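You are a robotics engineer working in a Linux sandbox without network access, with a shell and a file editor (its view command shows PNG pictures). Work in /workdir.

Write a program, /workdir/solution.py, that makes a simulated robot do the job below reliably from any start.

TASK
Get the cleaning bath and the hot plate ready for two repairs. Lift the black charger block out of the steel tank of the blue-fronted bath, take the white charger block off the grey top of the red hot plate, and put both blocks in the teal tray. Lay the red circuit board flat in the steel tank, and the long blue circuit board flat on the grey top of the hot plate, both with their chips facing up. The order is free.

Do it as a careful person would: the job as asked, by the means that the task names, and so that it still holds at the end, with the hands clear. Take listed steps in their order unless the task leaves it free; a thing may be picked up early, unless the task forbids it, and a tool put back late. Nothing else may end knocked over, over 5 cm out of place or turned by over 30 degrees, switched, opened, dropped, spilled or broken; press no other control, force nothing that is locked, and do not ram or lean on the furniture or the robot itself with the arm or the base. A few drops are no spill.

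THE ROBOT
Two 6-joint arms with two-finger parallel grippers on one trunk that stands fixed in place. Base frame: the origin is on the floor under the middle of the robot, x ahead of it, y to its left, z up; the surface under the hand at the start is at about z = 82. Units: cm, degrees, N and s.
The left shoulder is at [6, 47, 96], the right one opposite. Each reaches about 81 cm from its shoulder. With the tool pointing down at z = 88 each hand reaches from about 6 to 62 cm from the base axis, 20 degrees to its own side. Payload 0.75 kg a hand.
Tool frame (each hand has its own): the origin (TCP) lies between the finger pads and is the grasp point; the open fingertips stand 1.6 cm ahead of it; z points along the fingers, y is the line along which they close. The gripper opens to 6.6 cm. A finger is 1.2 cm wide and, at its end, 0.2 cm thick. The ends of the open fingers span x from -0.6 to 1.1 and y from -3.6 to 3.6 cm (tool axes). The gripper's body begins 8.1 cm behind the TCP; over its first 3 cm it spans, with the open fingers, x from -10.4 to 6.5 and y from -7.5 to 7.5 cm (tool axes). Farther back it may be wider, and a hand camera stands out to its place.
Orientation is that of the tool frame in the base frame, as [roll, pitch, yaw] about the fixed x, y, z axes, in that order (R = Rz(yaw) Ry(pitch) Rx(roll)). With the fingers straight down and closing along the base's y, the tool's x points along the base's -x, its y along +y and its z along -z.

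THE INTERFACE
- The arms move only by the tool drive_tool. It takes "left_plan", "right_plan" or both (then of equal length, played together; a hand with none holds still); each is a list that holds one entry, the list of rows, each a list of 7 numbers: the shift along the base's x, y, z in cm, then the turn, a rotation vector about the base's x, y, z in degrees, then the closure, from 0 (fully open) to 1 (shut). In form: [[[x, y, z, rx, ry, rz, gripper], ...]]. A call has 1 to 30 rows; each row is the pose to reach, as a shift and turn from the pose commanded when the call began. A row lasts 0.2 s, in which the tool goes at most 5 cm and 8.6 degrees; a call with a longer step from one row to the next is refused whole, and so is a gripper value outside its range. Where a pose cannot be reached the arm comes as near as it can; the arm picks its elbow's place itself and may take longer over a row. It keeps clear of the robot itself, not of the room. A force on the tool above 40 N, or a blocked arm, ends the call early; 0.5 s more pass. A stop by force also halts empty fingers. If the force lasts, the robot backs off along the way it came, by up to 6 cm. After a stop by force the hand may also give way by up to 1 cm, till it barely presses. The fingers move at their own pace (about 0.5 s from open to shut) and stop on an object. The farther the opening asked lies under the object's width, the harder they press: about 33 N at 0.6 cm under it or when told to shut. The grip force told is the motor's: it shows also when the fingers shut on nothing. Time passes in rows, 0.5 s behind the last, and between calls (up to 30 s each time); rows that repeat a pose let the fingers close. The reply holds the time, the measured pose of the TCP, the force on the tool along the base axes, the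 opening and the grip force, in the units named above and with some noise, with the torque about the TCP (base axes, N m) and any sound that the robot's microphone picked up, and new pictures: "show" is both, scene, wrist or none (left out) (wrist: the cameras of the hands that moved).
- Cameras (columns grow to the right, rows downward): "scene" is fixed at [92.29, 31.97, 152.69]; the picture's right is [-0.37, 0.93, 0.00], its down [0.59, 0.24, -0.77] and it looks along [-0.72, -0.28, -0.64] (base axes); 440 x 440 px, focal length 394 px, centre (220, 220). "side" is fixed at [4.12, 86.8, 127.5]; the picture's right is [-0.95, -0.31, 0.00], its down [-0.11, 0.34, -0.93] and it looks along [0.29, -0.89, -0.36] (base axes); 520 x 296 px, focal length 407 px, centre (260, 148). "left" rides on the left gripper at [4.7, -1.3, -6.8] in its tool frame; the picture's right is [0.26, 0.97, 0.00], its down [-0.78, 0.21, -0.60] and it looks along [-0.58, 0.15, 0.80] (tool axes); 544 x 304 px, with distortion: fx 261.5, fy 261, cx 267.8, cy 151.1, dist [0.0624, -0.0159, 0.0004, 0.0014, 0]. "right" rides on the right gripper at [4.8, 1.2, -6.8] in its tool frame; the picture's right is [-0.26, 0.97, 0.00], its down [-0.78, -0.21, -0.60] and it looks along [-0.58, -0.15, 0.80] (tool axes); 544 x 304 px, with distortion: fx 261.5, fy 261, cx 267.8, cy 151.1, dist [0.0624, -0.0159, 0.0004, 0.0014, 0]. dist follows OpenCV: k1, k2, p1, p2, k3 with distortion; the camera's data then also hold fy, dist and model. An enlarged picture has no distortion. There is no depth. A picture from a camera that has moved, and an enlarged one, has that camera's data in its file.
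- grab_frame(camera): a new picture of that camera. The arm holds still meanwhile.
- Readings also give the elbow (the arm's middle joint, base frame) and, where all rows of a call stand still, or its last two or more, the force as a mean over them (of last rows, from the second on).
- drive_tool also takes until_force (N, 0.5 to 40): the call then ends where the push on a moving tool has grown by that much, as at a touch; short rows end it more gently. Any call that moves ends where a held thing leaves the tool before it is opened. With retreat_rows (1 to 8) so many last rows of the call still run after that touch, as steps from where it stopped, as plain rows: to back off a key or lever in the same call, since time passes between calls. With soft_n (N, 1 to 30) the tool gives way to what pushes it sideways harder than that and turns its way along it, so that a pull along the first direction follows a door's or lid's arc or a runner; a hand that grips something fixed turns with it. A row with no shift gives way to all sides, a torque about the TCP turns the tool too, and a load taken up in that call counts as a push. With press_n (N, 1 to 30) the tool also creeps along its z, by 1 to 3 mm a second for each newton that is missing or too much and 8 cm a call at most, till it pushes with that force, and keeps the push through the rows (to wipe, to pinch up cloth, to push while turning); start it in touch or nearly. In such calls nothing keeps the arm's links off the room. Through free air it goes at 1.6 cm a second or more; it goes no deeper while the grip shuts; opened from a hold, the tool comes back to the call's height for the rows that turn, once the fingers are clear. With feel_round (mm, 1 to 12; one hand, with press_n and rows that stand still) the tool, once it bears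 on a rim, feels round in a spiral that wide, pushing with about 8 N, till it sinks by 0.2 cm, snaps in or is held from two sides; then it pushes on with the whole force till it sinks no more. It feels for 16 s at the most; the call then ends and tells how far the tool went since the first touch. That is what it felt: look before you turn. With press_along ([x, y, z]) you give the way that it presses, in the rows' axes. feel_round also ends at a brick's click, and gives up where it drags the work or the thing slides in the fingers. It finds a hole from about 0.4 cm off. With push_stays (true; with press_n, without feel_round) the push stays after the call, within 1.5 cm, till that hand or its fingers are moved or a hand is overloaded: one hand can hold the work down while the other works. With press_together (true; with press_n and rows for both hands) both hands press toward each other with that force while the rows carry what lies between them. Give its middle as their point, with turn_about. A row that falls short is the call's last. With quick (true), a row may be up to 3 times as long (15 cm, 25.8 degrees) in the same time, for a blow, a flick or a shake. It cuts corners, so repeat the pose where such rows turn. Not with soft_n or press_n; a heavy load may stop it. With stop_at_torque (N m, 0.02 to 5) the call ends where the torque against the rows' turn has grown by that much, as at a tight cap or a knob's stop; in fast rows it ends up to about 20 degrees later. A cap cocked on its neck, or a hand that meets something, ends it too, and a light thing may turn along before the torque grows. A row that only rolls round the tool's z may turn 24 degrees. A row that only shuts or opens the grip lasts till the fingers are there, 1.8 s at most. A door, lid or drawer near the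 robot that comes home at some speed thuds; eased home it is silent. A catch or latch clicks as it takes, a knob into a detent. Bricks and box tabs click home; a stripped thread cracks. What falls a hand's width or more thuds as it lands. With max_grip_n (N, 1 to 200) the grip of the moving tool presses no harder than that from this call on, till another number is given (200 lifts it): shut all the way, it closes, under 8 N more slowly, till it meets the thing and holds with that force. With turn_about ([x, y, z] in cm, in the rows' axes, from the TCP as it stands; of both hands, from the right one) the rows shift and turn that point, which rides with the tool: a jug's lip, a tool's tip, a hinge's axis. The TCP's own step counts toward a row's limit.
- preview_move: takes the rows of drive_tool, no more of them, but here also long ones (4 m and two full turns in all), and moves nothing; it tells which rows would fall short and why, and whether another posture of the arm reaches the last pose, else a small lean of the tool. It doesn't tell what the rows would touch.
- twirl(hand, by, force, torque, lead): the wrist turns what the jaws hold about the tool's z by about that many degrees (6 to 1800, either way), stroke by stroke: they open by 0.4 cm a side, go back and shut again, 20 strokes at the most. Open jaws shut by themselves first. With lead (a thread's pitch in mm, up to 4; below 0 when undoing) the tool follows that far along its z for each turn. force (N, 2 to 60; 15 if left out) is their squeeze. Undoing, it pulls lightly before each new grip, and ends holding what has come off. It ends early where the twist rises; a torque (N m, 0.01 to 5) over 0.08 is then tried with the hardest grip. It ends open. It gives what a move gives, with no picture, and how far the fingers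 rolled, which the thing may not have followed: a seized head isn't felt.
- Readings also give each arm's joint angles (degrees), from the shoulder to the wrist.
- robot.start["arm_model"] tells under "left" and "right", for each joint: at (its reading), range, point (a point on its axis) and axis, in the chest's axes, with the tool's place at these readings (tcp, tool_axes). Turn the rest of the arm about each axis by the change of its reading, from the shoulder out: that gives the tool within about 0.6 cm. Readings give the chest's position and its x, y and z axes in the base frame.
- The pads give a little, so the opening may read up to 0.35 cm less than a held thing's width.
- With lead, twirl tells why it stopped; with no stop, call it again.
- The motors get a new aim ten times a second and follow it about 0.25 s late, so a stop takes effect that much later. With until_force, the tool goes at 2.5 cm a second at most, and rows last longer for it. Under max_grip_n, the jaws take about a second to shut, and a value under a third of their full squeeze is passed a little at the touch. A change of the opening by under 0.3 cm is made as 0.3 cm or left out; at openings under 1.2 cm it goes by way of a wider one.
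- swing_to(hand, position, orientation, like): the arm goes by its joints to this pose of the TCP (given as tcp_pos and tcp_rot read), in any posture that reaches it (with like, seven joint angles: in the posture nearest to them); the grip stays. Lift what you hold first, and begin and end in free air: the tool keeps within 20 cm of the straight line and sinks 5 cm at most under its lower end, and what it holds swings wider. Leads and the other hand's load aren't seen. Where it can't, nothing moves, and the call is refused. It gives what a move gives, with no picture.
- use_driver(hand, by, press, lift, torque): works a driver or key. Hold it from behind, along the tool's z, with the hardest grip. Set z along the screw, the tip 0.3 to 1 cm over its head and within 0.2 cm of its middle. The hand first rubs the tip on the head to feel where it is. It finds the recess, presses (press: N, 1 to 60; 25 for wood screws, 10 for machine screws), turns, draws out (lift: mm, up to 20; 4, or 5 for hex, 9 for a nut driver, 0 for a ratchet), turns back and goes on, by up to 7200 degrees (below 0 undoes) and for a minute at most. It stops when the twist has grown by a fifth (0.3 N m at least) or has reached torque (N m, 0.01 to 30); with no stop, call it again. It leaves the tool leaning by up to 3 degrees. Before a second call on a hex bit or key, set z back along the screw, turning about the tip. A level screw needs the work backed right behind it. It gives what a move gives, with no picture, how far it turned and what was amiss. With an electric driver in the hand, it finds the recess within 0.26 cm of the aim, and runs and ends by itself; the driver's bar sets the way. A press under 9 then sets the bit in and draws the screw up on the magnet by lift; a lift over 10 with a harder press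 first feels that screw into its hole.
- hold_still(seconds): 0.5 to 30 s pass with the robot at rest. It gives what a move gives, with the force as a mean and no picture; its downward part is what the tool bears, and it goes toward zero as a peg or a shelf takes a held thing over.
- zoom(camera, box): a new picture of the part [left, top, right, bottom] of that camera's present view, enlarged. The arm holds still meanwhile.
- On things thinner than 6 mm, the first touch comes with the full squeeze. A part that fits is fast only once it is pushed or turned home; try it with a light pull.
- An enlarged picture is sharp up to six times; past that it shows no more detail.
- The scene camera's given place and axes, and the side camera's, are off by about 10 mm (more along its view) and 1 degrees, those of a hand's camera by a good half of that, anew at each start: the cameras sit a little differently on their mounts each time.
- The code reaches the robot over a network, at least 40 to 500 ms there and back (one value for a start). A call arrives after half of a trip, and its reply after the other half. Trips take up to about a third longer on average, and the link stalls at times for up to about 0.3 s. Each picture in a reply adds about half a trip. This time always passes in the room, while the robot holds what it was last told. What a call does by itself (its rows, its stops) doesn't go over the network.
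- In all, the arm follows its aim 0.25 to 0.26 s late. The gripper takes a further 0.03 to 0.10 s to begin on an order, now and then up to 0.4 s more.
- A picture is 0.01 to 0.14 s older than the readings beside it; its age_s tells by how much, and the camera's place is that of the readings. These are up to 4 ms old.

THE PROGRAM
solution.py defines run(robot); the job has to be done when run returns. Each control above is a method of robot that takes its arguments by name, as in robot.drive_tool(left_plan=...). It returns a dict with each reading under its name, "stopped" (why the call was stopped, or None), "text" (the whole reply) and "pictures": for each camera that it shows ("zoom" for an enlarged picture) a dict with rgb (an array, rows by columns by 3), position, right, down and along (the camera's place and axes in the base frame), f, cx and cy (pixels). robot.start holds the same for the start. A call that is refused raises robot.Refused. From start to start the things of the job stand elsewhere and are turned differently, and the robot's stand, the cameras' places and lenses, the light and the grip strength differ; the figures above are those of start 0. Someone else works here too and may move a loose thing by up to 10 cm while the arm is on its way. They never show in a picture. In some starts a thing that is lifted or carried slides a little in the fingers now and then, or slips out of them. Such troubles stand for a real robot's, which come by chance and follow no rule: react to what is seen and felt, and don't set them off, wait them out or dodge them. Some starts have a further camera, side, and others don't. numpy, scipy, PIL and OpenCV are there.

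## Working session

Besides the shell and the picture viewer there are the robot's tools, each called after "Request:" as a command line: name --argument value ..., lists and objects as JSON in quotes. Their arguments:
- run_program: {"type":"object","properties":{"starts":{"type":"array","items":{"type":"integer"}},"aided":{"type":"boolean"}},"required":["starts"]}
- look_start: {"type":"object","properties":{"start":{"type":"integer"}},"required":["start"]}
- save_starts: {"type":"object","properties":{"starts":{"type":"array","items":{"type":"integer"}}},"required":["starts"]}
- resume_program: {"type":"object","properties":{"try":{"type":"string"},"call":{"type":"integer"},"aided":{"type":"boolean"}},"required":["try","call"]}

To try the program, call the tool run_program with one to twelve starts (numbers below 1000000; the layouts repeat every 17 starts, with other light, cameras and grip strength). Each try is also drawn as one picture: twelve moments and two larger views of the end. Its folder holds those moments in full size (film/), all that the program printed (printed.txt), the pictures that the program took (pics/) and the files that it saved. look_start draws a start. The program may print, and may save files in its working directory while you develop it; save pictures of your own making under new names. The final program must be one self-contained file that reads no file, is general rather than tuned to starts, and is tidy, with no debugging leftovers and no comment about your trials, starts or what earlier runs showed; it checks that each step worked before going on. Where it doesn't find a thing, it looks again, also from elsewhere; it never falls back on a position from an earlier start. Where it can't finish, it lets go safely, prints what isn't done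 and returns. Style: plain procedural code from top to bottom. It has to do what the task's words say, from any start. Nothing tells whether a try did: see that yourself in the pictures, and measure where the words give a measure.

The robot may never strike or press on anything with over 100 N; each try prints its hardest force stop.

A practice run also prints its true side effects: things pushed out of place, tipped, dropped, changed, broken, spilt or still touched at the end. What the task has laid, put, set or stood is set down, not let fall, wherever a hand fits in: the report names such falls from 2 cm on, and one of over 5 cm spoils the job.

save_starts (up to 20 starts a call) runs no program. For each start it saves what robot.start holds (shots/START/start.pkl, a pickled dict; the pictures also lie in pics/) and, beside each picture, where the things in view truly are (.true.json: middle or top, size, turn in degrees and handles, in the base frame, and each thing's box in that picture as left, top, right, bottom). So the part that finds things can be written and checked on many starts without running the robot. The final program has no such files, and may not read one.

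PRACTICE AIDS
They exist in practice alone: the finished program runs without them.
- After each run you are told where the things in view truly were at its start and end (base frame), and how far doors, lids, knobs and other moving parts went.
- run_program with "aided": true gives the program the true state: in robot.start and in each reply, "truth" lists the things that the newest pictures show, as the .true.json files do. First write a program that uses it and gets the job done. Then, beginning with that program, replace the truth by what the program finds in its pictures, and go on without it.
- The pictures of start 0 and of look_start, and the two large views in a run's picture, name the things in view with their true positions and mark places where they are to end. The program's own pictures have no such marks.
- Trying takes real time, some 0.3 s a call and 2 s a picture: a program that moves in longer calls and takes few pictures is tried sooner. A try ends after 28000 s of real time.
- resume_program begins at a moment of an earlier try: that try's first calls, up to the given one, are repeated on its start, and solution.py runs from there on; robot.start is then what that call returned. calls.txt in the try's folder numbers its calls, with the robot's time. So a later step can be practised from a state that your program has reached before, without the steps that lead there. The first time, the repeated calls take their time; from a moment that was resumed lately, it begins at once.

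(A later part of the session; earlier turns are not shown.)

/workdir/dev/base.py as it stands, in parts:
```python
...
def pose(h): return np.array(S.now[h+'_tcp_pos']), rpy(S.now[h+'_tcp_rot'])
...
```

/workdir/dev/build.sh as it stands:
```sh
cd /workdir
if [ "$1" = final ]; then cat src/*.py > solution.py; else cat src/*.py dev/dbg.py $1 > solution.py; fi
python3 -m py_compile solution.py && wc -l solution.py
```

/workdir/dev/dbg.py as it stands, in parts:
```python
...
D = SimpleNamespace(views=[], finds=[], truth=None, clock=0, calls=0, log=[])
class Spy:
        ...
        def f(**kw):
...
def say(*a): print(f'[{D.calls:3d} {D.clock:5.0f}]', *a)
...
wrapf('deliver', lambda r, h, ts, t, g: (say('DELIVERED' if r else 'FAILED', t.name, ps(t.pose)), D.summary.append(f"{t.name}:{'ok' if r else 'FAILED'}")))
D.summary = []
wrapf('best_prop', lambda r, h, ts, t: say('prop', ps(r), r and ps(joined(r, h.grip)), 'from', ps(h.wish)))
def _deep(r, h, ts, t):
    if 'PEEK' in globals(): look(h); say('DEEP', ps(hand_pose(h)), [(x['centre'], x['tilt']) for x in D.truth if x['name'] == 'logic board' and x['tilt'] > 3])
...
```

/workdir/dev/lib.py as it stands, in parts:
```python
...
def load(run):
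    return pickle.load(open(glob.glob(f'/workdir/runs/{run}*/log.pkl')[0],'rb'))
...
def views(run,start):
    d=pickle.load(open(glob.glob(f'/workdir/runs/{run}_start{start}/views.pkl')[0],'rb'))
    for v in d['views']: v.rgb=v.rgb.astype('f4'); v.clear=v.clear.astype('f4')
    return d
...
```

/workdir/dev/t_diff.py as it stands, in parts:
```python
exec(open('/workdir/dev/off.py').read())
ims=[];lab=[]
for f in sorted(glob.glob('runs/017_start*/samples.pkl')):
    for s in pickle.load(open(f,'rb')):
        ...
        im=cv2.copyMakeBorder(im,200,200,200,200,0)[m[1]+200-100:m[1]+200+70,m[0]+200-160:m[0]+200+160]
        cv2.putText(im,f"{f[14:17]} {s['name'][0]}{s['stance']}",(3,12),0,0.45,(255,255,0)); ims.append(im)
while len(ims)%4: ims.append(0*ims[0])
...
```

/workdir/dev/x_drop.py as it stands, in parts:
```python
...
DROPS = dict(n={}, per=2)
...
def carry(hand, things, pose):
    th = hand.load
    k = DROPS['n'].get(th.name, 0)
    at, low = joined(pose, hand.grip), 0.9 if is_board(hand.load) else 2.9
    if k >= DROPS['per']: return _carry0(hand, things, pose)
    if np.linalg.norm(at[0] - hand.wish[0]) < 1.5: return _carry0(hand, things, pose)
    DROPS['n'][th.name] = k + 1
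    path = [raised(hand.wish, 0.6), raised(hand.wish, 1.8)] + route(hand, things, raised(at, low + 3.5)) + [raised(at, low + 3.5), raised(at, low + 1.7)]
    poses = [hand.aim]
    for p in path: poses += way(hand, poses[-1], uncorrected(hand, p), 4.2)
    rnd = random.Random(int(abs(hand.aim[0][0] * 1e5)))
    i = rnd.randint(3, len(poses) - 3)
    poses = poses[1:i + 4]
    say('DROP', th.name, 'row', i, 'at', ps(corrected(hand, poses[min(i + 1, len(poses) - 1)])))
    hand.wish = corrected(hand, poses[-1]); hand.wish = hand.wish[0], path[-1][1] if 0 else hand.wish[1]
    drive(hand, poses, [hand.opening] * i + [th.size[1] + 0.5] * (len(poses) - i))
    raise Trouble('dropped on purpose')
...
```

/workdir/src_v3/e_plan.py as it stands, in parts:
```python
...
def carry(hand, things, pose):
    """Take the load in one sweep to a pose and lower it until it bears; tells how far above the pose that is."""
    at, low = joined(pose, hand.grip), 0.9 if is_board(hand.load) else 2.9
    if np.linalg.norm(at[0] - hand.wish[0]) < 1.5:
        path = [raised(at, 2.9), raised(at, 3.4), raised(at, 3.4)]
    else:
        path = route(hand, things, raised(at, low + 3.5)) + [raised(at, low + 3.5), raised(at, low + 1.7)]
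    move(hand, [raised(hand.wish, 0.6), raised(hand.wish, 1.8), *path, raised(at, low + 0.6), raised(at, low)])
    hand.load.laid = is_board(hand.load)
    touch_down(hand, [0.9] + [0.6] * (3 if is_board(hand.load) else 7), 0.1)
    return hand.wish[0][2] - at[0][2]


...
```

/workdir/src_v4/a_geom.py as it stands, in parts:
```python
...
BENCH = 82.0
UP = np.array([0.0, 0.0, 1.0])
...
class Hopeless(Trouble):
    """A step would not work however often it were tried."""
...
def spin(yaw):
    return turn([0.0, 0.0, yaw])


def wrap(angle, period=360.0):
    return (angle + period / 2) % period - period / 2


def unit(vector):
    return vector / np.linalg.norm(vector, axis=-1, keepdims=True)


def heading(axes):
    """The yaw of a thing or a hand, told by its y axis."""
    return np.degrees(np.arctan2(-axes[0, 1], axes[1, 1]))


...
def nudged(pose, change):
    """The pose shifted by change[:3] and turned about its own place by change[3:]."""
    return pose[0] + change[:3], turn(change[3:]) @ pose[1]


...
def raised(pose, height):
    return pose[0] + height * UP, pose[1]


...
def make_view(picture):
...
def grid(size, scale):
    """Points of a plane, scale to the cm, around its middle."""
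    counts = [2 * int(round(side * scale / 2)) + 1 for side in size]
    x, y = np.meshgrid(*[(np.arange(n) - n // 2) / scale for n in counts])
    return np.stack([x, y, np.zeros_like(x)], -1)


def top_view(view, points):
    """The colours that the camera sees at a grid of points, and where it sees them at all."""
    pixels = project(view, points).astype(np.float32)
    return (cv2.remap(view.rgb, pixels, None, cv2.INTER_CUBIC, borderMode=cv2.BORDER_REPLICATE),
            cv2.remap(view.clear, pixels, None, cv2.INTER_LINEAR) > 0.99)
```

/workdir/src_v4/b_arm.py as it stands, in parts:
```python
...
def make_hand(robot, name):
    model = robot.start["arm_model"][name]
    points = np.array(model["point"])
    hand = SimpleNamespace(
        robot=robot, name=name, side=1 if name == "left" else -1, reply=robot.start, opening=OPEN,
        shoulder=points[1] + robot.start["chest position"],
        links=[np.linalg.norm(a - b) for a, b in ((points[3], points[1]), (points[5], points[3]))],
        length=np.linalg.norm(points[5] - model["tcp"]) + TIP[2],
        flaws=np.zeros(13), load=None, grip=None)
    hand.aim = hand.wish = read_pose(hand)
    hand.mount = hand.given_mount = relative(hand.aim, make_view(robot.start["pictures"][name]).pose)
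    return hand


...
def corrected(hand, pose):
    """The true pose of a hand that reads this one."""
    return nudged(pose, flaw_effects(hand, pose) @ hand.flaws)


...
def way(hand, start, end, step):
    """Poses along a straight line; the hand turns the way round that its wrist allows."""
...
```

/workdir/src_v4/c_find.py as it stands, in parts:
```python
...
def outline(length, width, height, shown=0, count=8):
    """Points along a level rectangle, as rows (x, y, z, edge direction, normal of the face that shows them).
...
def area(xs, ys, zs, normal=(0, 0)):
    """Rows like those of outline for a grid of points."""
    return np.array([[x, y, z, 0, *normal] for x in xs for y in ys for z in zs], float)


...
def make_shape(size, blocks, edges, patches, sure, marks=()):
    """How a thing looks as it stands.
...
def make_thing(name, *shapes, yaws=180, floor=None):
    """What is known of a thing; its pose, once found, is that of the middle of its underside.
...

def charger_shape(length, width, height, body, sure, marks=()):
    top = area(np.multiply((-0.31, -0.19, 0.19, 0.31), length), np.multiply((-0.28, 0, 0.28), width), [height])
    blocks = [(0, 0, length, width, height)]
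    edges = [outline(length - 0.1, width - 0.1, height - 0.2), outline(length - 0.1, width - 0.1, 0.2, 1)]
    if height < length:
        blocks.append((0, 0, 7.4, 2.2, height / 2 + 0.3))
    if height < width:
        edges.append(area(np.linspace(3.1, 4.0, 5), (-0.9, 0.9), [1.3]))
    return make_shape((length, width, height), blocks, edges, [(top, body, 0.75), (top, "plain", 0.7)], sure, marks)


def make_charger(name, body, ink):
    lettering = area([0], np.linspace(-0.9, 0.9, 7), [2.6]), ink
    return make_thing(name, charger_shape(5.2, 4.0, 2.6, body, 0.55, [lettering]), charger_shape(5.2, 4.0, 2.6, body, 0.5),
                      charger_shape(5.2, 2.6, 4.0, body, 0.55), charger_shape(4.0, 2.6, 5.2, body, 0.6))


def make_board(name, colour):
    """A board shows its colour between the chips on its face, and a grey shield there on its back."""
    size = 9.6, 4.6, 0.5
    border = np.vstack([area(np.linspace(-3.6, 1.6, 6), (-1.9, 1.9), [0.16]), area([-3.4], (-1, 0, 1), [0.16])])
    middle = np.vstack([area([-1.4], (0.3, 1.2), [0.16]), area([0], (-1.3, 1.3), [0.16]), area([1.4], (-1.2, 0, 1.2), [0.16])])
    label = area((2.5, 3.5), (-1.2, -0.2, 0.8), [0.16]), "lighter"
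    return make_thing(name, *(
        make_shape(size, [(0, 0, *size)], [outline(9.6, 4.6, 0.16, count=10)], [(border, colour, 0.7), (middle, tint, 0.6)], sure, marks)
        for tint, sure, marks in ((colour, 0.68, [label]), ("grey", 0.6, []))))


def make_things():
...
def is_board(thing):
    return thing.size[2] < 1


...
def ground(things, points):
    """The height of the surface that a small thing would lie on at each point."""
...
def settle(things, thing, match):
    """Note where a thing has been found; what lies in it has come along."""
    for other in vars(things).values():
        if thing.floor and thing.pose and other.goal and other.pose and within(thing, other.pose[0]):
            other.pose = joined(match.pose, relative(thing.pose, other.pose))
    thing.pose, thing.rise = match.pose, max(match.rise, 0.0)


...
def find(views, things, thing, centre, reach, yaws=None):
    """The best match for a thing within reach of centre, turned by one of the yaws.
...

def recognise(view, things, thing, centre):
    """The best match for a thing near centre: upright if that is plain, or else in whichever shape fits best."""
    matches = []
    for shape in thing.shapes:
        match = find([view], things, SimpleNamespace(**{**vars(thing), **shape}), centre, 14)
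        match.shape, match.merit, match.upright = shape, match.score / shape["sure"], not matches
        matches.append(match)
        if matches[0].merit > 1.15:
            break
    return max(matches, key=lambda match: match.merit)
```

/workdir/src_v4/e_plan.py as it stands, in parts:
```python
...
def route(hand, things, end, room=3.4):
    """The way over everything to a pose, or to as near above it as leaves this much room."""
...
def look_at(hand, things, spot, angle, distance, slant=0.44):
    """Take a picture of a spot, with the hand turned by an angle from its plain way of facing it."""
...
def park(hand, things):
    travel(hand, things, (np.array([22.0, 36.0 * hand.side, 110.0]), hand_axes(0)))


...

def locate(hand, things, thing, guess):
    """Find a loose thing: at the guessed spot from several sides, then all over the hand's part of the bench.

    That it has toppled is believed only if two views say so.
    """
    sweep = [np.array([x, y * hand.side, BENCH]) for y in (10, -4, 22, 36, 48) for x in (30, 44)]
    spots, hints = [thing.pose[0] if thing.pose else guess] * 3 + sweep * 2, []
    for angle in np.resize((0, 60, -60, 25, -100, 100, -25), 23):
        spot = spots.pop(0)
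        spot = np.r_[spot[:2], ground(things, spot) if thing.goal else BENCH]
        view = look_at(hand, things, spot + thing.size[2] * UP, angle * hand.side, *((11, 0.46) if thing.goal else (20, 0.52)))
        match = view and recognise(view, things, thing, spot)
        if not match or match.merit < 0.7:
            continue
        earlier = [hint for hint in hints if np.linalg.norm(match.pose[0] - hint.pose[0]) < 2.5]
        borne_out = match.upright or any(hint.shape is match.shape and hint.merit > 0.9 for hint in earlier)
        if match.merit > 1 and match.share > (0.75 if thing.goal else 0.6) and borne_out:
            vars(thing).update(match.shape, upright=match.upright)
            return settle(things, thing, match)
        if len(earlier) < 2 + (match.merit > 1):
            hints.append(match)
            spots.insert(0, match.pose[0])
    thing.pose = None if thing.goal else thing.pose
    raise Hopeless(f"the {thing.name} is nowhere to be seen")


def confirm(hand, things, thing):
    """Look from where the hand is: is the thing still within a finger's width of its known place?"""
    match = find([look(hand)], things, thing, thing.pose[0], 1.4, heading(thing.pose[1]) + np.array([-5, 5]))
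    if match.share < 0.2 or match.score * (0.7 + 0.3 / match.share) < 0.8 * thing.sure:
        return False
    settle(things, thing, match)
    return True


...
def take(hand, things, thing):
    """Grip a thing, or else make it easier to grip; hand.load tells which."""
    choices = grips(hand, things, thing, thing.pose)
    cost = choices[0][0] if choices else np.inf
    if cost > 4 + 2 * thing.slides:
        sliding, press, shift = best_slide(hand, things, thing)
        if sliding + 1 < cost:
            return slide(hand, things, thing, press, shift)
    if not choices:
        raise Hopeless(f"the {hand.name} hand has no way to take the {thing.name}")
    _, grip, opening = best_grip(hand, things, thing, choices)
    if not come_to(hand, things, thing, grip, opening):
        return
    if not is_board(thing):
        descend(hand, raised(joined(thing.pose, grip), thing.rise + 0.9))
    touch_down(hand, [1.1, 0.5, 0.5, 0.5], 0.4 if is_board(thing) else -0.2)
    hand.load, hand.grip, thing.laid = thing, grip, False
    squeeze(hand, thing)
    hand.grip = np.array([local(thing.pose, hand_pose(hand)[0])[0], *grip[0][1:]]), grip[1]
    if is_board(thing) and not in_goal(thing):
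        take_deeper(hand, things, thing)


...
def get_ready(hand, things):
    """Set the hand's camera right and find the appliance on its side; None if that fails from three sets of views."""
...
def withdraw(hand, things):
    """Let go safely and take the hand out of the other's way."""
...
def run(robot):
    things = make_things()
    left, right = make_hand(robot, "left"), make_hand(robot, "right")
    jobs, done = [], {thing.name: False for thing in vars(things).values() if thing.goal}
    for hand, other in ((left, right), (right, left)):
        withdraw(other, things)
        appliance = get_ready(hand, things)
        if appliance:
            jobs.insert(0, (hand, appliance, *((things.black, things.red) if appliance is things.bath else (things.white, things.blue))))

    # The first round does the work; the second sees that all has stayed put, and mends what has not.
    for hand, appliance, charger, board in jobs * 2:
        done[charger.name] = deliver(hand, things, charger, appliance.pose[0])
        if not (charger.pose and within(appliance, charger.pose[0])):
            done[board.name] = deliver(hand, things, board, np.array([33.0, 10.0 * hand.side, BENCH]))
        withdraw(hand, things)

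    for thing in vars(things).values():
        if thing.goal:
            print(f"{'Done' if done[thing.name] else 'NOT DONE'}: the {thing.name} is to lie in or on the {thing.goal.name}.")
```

View /tmp/a.png

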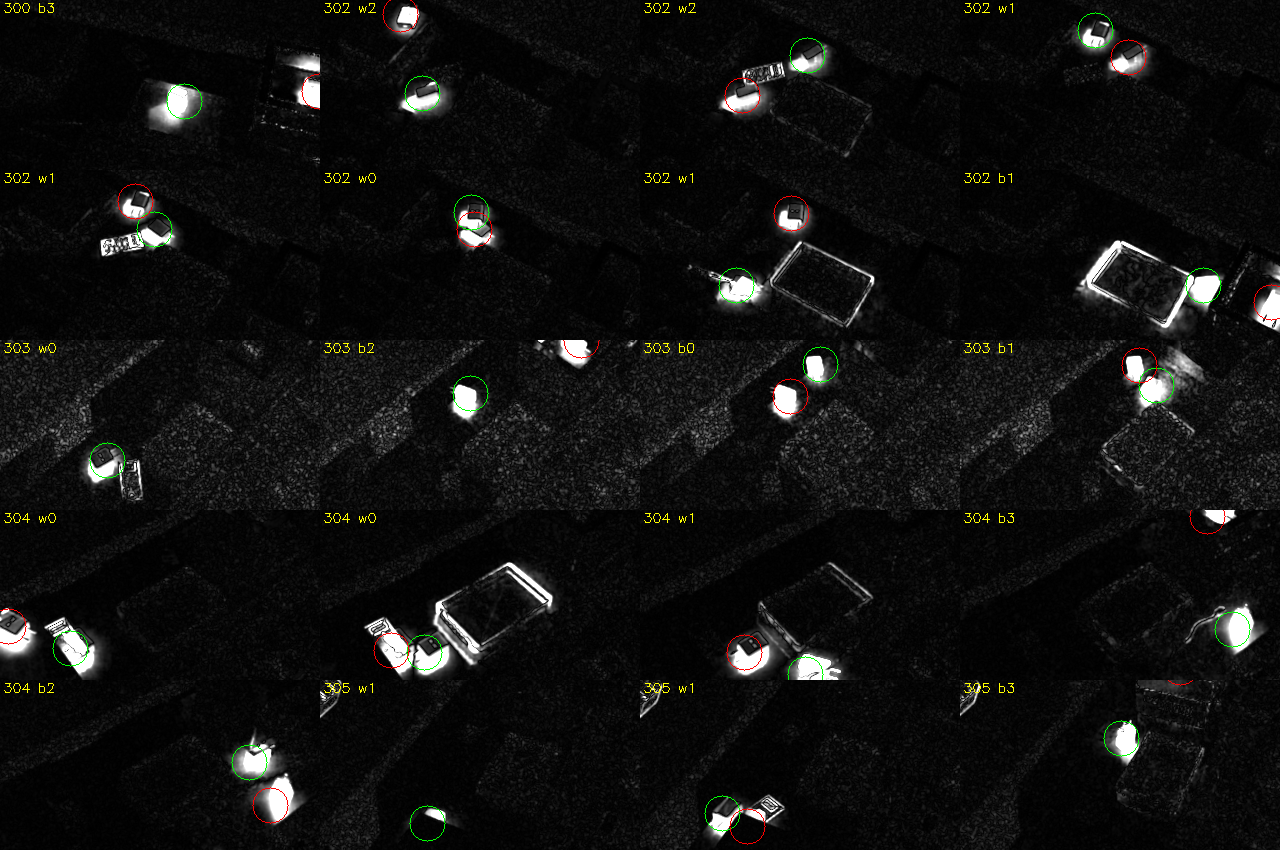

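```bash
cd /workdir && python3 - <<'E'
import re
p='src/c_find.py'; s=open(p).read()
s=s.replace('''def recognise(view, things, thing, centre):
    """The best match for a thing near centre: upright if that is plain, or else in whichever shape fits best."""''','''def recognise(view, things, thing, centre, reach):
    """The best match for a thing near centre: upright if that is plain, or else in whichever shape fits best."""''')
s=s.replace("SimpleNamespace(**{**vars(thing), **shape}), centre, 14)","SimpleNamespace(**{**vars(thing), **shape}), centre, reach)")
s+='''

def changed_spots(before, now, things, known):
    """Where two pictures of a fixed camera differ most, apart from around a known place."""
    points = grid((34, 100), 4) + [40, 0, 0]
    points[..., 2] = ground(things, points) + 1.5
    ratio = np.log((top_view(now, points)[0].clip(0) + 20) / (top_view(before, points)[0].clip(0) + 20))
    change = abs(cv2.GaussianBlur(ratio - np.median(ratio, (0, 1)), (0, 0), 1.5)).max(2)
    change = cv2.GaussianBlur(np.minimum(change, 0.3), (0, 0), 6)
    apart = np.linalg.norm(np.cross(unit(points - now.pose[0]), known - now.pose[0]), axis=-1) > 4.5
    peaks = (change == cv2.dilate(change, np.ones((31, 31)))) & (change > 0.06) & apart
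    return list(points[peaks][np.argsort(-change[peaks])[:4]])
'''
open(p,'w').write(s)
E
cat > dev/t_fallen.py <<'E'
exec(open('/workdir/dev/off.py').read())
if len(sys.argv)>1: exec(open(sys.argv[1]).read())
TH=make_things(); BY={t.name:t for t in vars(TH).values()}
from multiprocessing import Pool
def one(f):
    out=[]; d=pickle.load(open(f.replace('samples','views'),'rb'))
    for s in pickle.load(open(f,'rb')):
        c=np.array(s['truth']['centre'])
        if c[2]<80: continue
        for k,p in s['poses'].items(): getattr(TH,k).pose=p
        for k in ('before','after'): s[k].rgb=s[k].rgb.astype('f4'); s[k].clear=s[k].clear.astype('f4')
        sp=changed_spots(s['before'],s['after'],TH,s['old'][0]+UP)
        e=[np.linalg.norm((x-c)[:2]) for x in sp]; row=f"{f[14:17]} {s['name'][0]}{s['stance']} "+'/'.join(f'{x:.0f}' for x in e).ljust(11)
        spot=sp[int(np.argmin(e))] if e and min(e)<6 else c; th=BY[s['name']]
        for i in s['views']:
            v=d['views'][i]; v.rgb=v.rgb.astype('f4'); v.clear=v.clear.astype('f4')
            m=recognise(v,TH,th,spot,6)
            row+=' |'+(f"{[k for k,x in enumerate(th.shapes) if x is m.shape][0]} {m.merit:.2f} {m.share:.1f} d{np.linalg.norm((m.pose[0]-c)[:2]):.1f} {heading(m.pose[1])%180:3.0f}" if m.pose else ' '*19)
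        out.append(row)
    return out
with Pool(2) as p:
    for o in p.map(one,sorted(glob.glob('runs/017_start*/samples.pkl'))): print('\n'.join(o))
E
time python3 dev/t_fallen.py
```

```text
300 b3 2           |3 0.98 1.0 d0.7  81 |3 0.97 1.0 d0.8  81 |3 1.19 1.0 d0.9  81 |3 1.12 1.0 d0.8  82 |3 1.01 1.0 d1.0  80
302 w2 2           |2 1.18 1.0 d1.5 140 |2 1.02 1.0 d1.7 139 |2 1.07 1.0 d1.3 138 |2 0.93 1.0 d1.5 139 |1 1.11 0.4 d8.7  87
302 w2 3           |2 1.29 1.0 d1.2 153 |2 0.91 1.0 d1.6 153 |2 1.00 1.0 d1.4 154 |2 1.09 1.0 d1.4 153 |2 0.98 1.0 d1.6 152
302 w1 4           |1 1.06 1.0 d1.7  14 |1 0.98 1.0 d1.3  15 |1 1.15 1.0 d1.3  17 |1 1.03 1.0 d1.6  18 |1 1.18 0.8 d1.8  17
302 w1 3           |1 1.32 1.0 d1.6  77 |0 1.16 1.0 d1.6  76 |1 1.21 1.0 d1.4  77 |1 1.24 1.0 d1.6  76 |1 1.37 1.0 d1.6  77
302 w0             |0 1.37 0.9 d1.6  27 |0 1.14 1.0 d1.7  26 |0 1.56 1.0 d1.5  26 |0 1.20 1.0 d1.7  27 |0 1.43 1.0 d1.6  27
302 w1 2/29        |1 1.13 1.0 d1.2 108 |1 1.16 1.0 d2.0 107 |1 0.84 1.0 d1.1 107 |1 1.25 1.0 d1.6 107 |1 0.82 1.0 d1.1 107
302 b1 1/19/22/25  |1 0.92 1.0 d1.1 124 |1 1.24 1.0 d1.2 125 |3 0.70 1.0 d5.3  88 |1 1.37 0.8 d1.2 126 |1 1.17 1.0 d1.0 126
303 w0 3           |0 1.49 1.0 d0.9  76 |0 1.50 1.0 d0.7  76 |0 1.44 1.0 d0.8  77 |0 1.45 1.0 d0.7  78 |0 1.54 1.0 d0.9  76
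303 b2 2/45/36/29  |2 0.88 1.0 d0.5  15 |2 1.02 1.0 d0.4  16 |3 0.74 1.0 d5.1 116 |2 1.00 1.0 d0.4  16 |0 0.70 1.0 d1.6 102
303 b0 2           |0 1.37 1.0 d0.2 142 |0 1.32 1.0 d0.2 139 |0 1.35 1.0 d0.1 141 |0 1.35 1.0 d0.2 141 |2 0.76 1.0 d5.8  47
303 b1 2           |1 1.11 1.0 d0.3 110 |1 1.28 1.0 d0.2 105 |0 0.73 0.8 d7.5   0 |1 1.29 1.0 d0.3 110 |1 0.84 1.0 d0.5 108
304 w0 2           |0 1.41 1.0 d1.5   4 |0 1.39 1.0 d1.2   3 |0 1.57 1.0 d1.7   4 |0 1.50 1.0 d1.3   7 |0 1.42 1.0 d1.5   4
304 w0 28/9        |0 1.46 1.0 d1.5  89 |0 1.50 1.0 d1.2  89 |0 1.55 1.0 d1.5  92 |0 1.63 1.0 d1.4  90 |0 1.66 1.0 d1.5  89
304 w1 4           |1 0.91 1.0 d2.3  32 |1 0.92 1.0 d1.1  31 |2 0.88 1.0 d1.6  38 |1 0.92 1.0 d1.6  34 |2 0.82 1.0 d1.1  38
304 b3 4           |2 0.71 0.3 d7.2  91 |0 0.88 0.4 d2.5  42 |3 0.71 1.0 d1.5 142 |3 0.71 1.0 d1.0 146 |0 0.72 1.0 d3.6 174
304 b2 2           |3 0.54 0.6 d6.1   0 |1 0.73 1.0 d1.4  80 |2 1.00 1.0 d1.2  85 |0 0.82 1.0 d2.3 178 |0 0.88 0.6 d6.6  89
305 w1 3           |1 1.26 1.0 d0.7 101 |1 1.10 1.0 d0.6 101 |1 0.91 1.0 d0.6  97 |1 1.20 1.0 d0.7 102 |1 0.98 1.0 d0.4  98
305 w1 2           |1 1.17 1.0 d0.6  82 |1 1.18 1.0 d0.6  81 |1 1.22 1.0 d0.8  83 |1 1.18 1.0 d0.7  82 |1 1.08 1.0 d0.5  84
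305 b3 1/40/31     |3 0.81 0.5 d5.3 169 |3 0.89 1.0 d1.1  67 |3 0.80 1.0 d1.6  68 |3 0.91 1.0 d1.2  64 |3 0.76 1.0 d1.5  77
real	1m49.490s
user	2m59.886s
sys	0m7.636s
```

```bash
cd /workdir && cat > dev/t_end3.py <<'E'
exec(open('/workdir/dev/off.py').read())
from multiprocessing import Pool
def variant(k, body, ink):
    L,W,H=4.0,2.6,5.2
    sh=charger_shape(L,W,H,body,0.6)
    top=sh['patches'][0][0]; pr=area((-0.95,0.95),[0],(5.4,5.7,6.0))
    if k>=1: sh['patches']=[(top,body,0.6)]
    if k>=2: sh['marks']=[(pr,ink)]
    if k==3: sh['edges']=np.vstack([outline(L-0.3,W-0.3,H-0.2),outline(L-0.1,W-0.1,0.2,1)])
    if k==4: sh['edges']=np.vstack([outline(L-0.1,W-0.1,H-0.4),outline(L-0.1,W-0.1,0.3,1)])
    return sh
cases=[]
d=pickle.load(open('runs/014_start109/views.pkl','rb'))
for i in (30,35,37,39,41,43,48,50,60,61,74,108,126):
    f=[f for f in d['finds'] if f['views'][0][0]==i][0]; cases.append(('w',d['views'][i],f['poses'],np.array([48.5,-15.9,82]),31))
for f in sorted(glob.glob('runs/017_start*/samples.pkl')):
    dd=pickle.load(open(f.replace('samples','views'),'rb'))
    for s in pickle.load(open(f,'rb')):
        if s['stance']==3: cases+=[('b',dd['views'][i],s['poses'],np.array(s['truth']['centre']),s['truth']['yaw']) for i in s['views']]
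def one(c):
    col,v,poses,cen,yaw=c; v.rgb=v.rgb.astype('f4'); v.clear=v.clear.astype('f4')
    for k,p in poses.items(): getattr(TH,k).pose=p
    th=TH.white if col=='w' else TH.black; row=col
    for k in range(5):
        t=SimpleNamespace(**{**vars(th),**variant(k,*(('pale','darker') if col=='w' else ('dark','lighter')))})
        m=find([v],TH,t,cen+[1,1,0],5)
        ok=m.pose and np.linalg.norm((m.pose[0]-cen)[:2])<1.8 and abs(wrap(heading(m.pose[1])-yaw,180))<15
        row+=f"  {m.score:.2f}{'+' if ok else '-'}"
    return row
with Pool(2) as p: r=p.map(one,cases)
h=(len(r)+1)//2
for a,b in zip(r[:h],r[h:]+['']): print(a,'   ',b)
E
python3 dev/t_end3.py
```

```text
w  0.48-  0.48-  0.59+  0.57+  0.62+     b  0.60+  0.62+  0.42+  0.37-  0.46+
w  0.55+  0.61+  0.77+  0.69+  0.78+     b  0.70+  0.70+  0.55+  0.60+  0.56+
w  0.46-  0.46-  0.63+  0.59+  0.63+     b  0.69+  0.69+  0.49+  0.42-  0.51+
w  0.37-  0.37-  0.57+  0.59+  0.54+     b  0.61+  0.61+  0.47+  0.49+  0.44+
w  0.29-  0.31-  0.58+  0.63+  0.51+     b  0.36+  0.61+  0.48+  0.44+  0.48+
w  0.29-  0.30-  0.50+  0.53+  0.47+     b  0.39-  0.46+  0.43-  0.47-  0.44-
w  0.36-  0.34-  0.49+  0.50+  0.51+     b  0.38+  0.53-  0.37+  0.43+  0.41-
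w  0.45+  0.49+  0.69+  0.62+  0.67+     b  0.44+  0.48+  0.47-  0.45-  0.47-
w  0.52+  0.56+  0.72+  0.63+  0.73+     b  0.42+  0.47+  0.42-  0.45-  0.44-
w  0.30-  0.31-  0.50+  0.55+  0.53+     b  0.37-  0.59+  0.47-  0.48+  0.49-
w  0.53+  0.60+  0.70+  0.56+  0.63+     b  0.53+  0.56+  0.47+  0.47+  0.47+
w  0.37-  0.37-  0.56+  0.59+  0.54+     b  0.52+  0.69+  0.52+  0.48-  0.51+
w  0.31-  0.31-  0.53+  0.54+  0.54+     b  0.51+  0.59+  0.48+  0.49+  0.54+
b  0.57+  0.60+  0.40+  0.39+  0.46+     b  0.46+  0.61+  0.50-  0.45-  0.46-
```

```bash
cd /workdir && sed -i "s/('dark','lighter')/('dark','darker')/; s/for k in range(5)/for k in (1,2)/" dev/t_end3.py && python3 dev/t_end3.py | cut -c1-60 | tr '\n' ';'
```

```text
w  0.48-  0.59+     b  0.62+  0.82+;w  0.61+  0.77+     b  0.70+  0.87+;w  0.46-  0.63+     b  0.69+  0.89+;w  0.37-  0.57+     b  0.61+  0.76+;w  0.31-  0.58+     b  0.61+  0.75+;w  0.30-  0.50+     b  0.46+  0.63+;w  0.34-  0.49+     b  0.53-  0.73-;w  0.49+  0.69+     b  0.48+  0.65+;w  0.56+  0.72+     b  0.47+  0.67+;w  0.31-  0.50+     b  0.59+  0.68+;w  0.60+  0.70+     b  0.56+  0.71+;w  0.37-  0.56+     b  0.69+  0.88+;w  0.31-  0.53+     b  0.59+  0.76+;b  0.60+  0.80+     b  0.61+  0.80+;
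```

```bash
cd /workdir && python3 - <<'E'
p='src/c_find.py'; s=open(p).read()
a=s.index('def charger_shape'); b=s.index('def make_board')
s=s[:a]+'''def charger_shape(length, width, height, body, sure, marks=()):
    """A charger's prongs lie along its x, or point up when it stands on its end."""
    top = area(np.multiply((-0.31, -0.19, 0.19, 0.31), length), np.multiply((-0.28, 0, 0.28), width), [height])
    blocks, patches = [(0, 0, length, width, height)], [(top, body, 0.6)]
    edges = [outline(length - 0.1, width - 0.1, height - 0.2), outline(length - 0.1, width - 0.1, 0.2, 1)]
    if height < length:
        blocks.append((0, 0, 7.4, 2.2, height / 2 + 0.3))
        patches = [(top, body, 0.75), (top, "plain", 0.7)]
    if height < width:
        edges.append(area(np.linspace(3.1, 4.0, 5), (-0.9, 0.9), [1.3]))
    return make_shape((length, width, height), blocks, edges, patches, sure, marks)


def make_charger(name, body, ink):
    lettering = [(area([0], np.linspace(-0.9, 0.9, 7), [2.6]), ink)]
    prongs = [(area((-0.95, 0.95), [0], (5.4, 5.7, 6.0)), ink)] if body == "pale" else []
    return make_thing(name, charger_shape(5.2, 4.0, 2.6, body, 0.55, lettering), charger_shape(5.2, 4.0, 2.6, body, 0.5),
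                      charger_shape(5.2, 2.6, 4.0, body, 0.55), charger_shape(4.0, 2.6, 5.2, body, 0.6, prongs))


'''+s[b:]
a=s.index('def changed_spots')
s=s[:a]+'''def changed_spots(before, now, things):
    """The spots of the bench, clear of the appliances, where two pictures of the fixed camera differ most."""
    points = grid((34, 100), 4) + [40, 0, BENCH + 1.5]
    ratio = np.log((top_view(now, points)[0].clip(0) + 20) / (top_view(before, points)[0].clip(0) + 20))
    change = abs(cv2.GaussianBlur(ratio - np.median(ratio, (0, 1)), (0, 0), 1.5)).max(2)
    change = cv2.GaussianBlur(np.minimum(change, 0.3), (0, 0), 6)
    sight = now.pose[0] - points
    in_sight = ground(things, points + 9 * sight / sight[..., 2:]) < BENCH + 5
    peaks = (change == cv2.dilate(change, np.ones((31, 31)))) & (change > 0.06) & in_sight
    return list(points[peaks][np.argsort(-change[peaks])[:3]])
'''
open(p,'w').write(s)

p='src/e_plan.py'; s=open(p).read()
a=s.index('def locate('); b=s.index('def confirm(')
s=s[:a]+'''def overview(robot):
    return make_view(robot.grab_frame(camera="scene")["pictures"]["scene"])


def seek(hand, things, thing, spots, reach, needed):
    """Look for a thing around each spot, and from other sides at what seems like it; tells whether it is found.

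    Unless it is plainly upright, two views must agree on it with the needed merit.
    """
    hints = []
    for angle in np.resize((0, 60, -60, 25, -100, 100, -25), len(spots) + 4):
        if not spots:
            break
        spot = spots.pop(0)
        spot = np.r_[spot[:2], ground(things, spot) if thing.goal else BENCH]
        view = look_at(hand, things, spot + thing.size[2] * UP, angle * hand.side, *((11, 0.46) if thing.goal else (20, 0.52)))
        match = view and recognise(view, things, thing, spot, reach)
        if not match or match.merit < 0.7:
            continue
        earlier = [hint for hint in hints if np.linalg.norm(match.pose[0] - hint.pose[0]) < 2.5]
        agreed = match.merit > needed and any(hint.shape is match.shape and hint.merit > needed - 0.1 for hint in earlier)
        if (agreed or match.upright and match.merit > 1) and match.share > (0.75 if thing.goal else 0.6):
            vars(thing).update(match.shape, upright=match.upright)
            settle(things, thing, match)
            return True
        if len(earlier) < 2 + (match.merit > needed):
            hints.append(match)
            spots.insert(0, match.pose[0])
    return False


def locate(hand, things, thing, guess):
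    """Find a loose thing: where it should be, else where the bench has changed, else anywhere in the hand's part of it."""
    place = thing.pose[0] if thing.pose else guess
    if seek(hand, things, thing, [place] * 3, *((14, 1.0) if thing.upright else (6, 0.8))):
        return
    park(hand, things)
    spots = [spot for spot in changed_spots(hand.overview, overview(hand.robot), things) for _ in range(3)]
    sweep = [np.array([x, y * hand.side, BENCH]) for y in (10, -4, 22, 36, 48) for x in (30, 44)]
    if not (seek(hand, things, thing, spots, 6, 0.8) or seek(hand, things, thing, sweep * 2, 14, 1.1)):
        thing.pose = None if thing.goal else thing.pose
        raise Hopeless(f"the {thing.name} is nowhere to be seen")


'''+s[b:]
s=s.replace("    if cost > 4 + 2 * thing.slides:","    if cost > (4 if is_board(thing) else 7) + 2 * thing.slides:")
s=s.replace('''    for hand, other in ((left, right), (right, left)):
        withdraw(other, things)
        appliance = get_ready(hand, things)
''','''    withdraw(right, things)
    for hand in (left, right):
        appliance = get_ready(hand, things)
        withdraw(hand, things)
''')
s=s.replace('''    for hand, appliance, charger, board in jobs * 2:
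''','''    for hand, appliance, charger, board in jobs * 2:
        hand.overview = hand.overview or overview(robot)
''')
s=s.replace('''            print(f"{'Done' if done[thing.name] else 'NOT DONE'}: the {thing.name} is to lie in or on the {thing.goal.name}.")''','''            print(f"{thing.name} to the {thing.goal.name}: {'done' if done[thing.name] else 'NOT DONE'}")''')
open(p,'w').write(s)
p='src/b_arm.py'; s=open(p).read()
s=s.replace("flaws=np.zeros(13), load=None, grip=None)","flaws=np.zeros(13), load=None, grip=None, overview=None)")
open(p,'w').write(s)
E
sed -i "s/changed_spots(s\['before'\],s\['after'\],TH,s\['old'\]\[0\]+UP)/changed_spots(s['before'],s['after'],TH)/" dev/t_fallen.py
python3 dev/t_fallen.py | cut -c1-19 | tr '\n' ';'; echo; grep -l "slide [0-9]" runs/01[3-6]_*/printed.txt | while read f; do awk '/slide [0-9]/{s=$0} /DELIVERED|FAILED/{if(s&&/charger/)print FILENAME, s; s=""}' $f; done | cut -c1-140
```

```text
300 b3 2           ;302 w2 2           ;302 w2 20/3        ;302 w1 4/14        ;302 w1 8/3         ;302 w0 8           ;302 w1 2/20/29     ;302 b1 1/19/22     ;303 w0 3           ;303 b2 2/42        ;303 b0 15/2        ;303 b1 2/7/10      ;304 w0 2           ;304 w0 5/29/8      ;304 w1 4/11        ;304 b3 4           ;304 b2 2/9         ;305 w1 3           ;305 w1 2           ;305 b3 1/40/29     ;
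runs/014_start109/printed.txt [170   390] slide 5.9 (55.9,-23.3,84.6|-0) [-6.   10.39  0.  ] 0.2s
runs/014_start109/printed.txt [400   903] slide 9.6 (55.9,-23.7,84.6|-0) [-0. -5.  0.] 0.2s
```

```bash
cd /workdir && cat > dev/t_false.py <<'E'
exec(open('/workdir/dev/off.py').read())
from multiprocessing import Pool
jobs=[]
for s,lo,hi in (('014_start109',28,64),('011_start21',0,999),('011_start20',0,999)):
    d=pickle.load(open(f'runs/{s}/views.pkl','rb')); seen=set()
    for f in d['finds']:
        i=f['views'][0][0]
        if f['reach']==14 and len(f['views'])==1 and lo<=i<=hi and i not in seen and f['thing']!='tray' and f['poses']['tray'] and f['centre'][0]>38 and f['centre'][2]<85:
            seen.add(i); jobs.append((s,i,d['views'][i],f))
def one(j):
    s,i,v,f=j; v.pose=f['views'][0][1]; v.rgb=v.rgb.astype('f4'); v.clear=v.clear.astype('f4')
    for k,p in f['poses'].items(): getattr(TH,k).pose=p
    th=TH.white if v.hand=='right' else TH.black
    m=recognise(v,TH,th,f['centre'],14)
    tr=[np.array(t['centre'][:2]) for t in v.truth if t['name']=='wall charger']
    if not m.pose: return ''
    true=any(np.linalg.norm(t-m.pose[0][:2])<3 for t in tr)
    if m.merit>0.85 and m.share>.75 and (not true or s[4:]=='start109'): return f"{s[9:]}:{i} {th.name[0]}{[k for k,x in enumerate(th.shapes) if x is m.shape][0]} {m.merit:.2f} {'TRUE' if true else m.pose[0][:2].round()}; "
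    return ''
print(len(jobs))
with Pool(2) as p: print(''.join(p.map(one,jobs)))
E
time python3 dev/t_false.py
```

```text
68
109:30 w3 0.99 TRUE; 109:35 w3 1.27 TRUE; 109:37 w3 1.02 TRUE; 109:39 w3 0.95 TRUE; 109:41 w3 0.98 TRUE; 109:43 w3 0.85 TRUE; 109:45 w3 1.00 TRUE; 109:50 w3 1.14 TRUE; 109:51 w0 1.03 [ 56. -23.]; 109:58 w3 0.97 [ 57. -16.]; 109:60 w3 1.18 TRUE; 109:63 w3 0.92 TRUE; 21:67 w0 0.89 [ 55. -19.]; 21:68 w3 0.98 [ 54. -19.]; 21:69 w0 0.86 [ 55. -17.]; 
real	2m17.314s
user	4m14.324s
sys	0m3.067s
```

```bash
cd /workdir && python3 - <<'E'
p='src/e_plan.py'; s=open(p).read()
s=s.replace("match.upright and match.merit > 1)","match.upright and match.merit > max(needed, 1))")
open(p,'w').write(s)
p='dev/x_drop.py'; s=open(p).read()
s=s.replace("else 2.9\n","else 4.6\n").replace("if k >= DROPS['per']:","if k >= DROPS['per'] or is_board(th):").replace("route(hand, things, raised(at, low + 3.5))","route(hand, things, raised(at, low + 3.5), 5.2)")
s=s.replace("    hand.wish = corrected(hand, poses[-1]);","    tilt = poses[i - 1][1] @ spin(rnd.choice([0, 90, 180, 270]))[:, 0]\n    poses = [nudged(p, np.r_[0, 0, 0, tilt * 4 * min(j, 6)]) for j, p in enumerate(poses)]\n    poses = [q for a, b in zip([hand.aim] + poses, poses) for q in way(hand, a, b, 4.6)]; i = len(poses) - 4\n    hand.wish = corrected(hand, poses[-1]);")
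open(p,'w').write(s)
p='dev/dbg.py'; s=open(p).read()
s=s.replace("D.summary = []\n","D.summary = []\nwrapf('changed_spots', lambda r, *a: (say('CHANGED', np.round(r, 0).tolist()), D.summary.append('diff')))\n")
open(p,'w').write(s)
E
sh dev/build.sh dev/x_drop.py
```

```text
1264 solution.py
```

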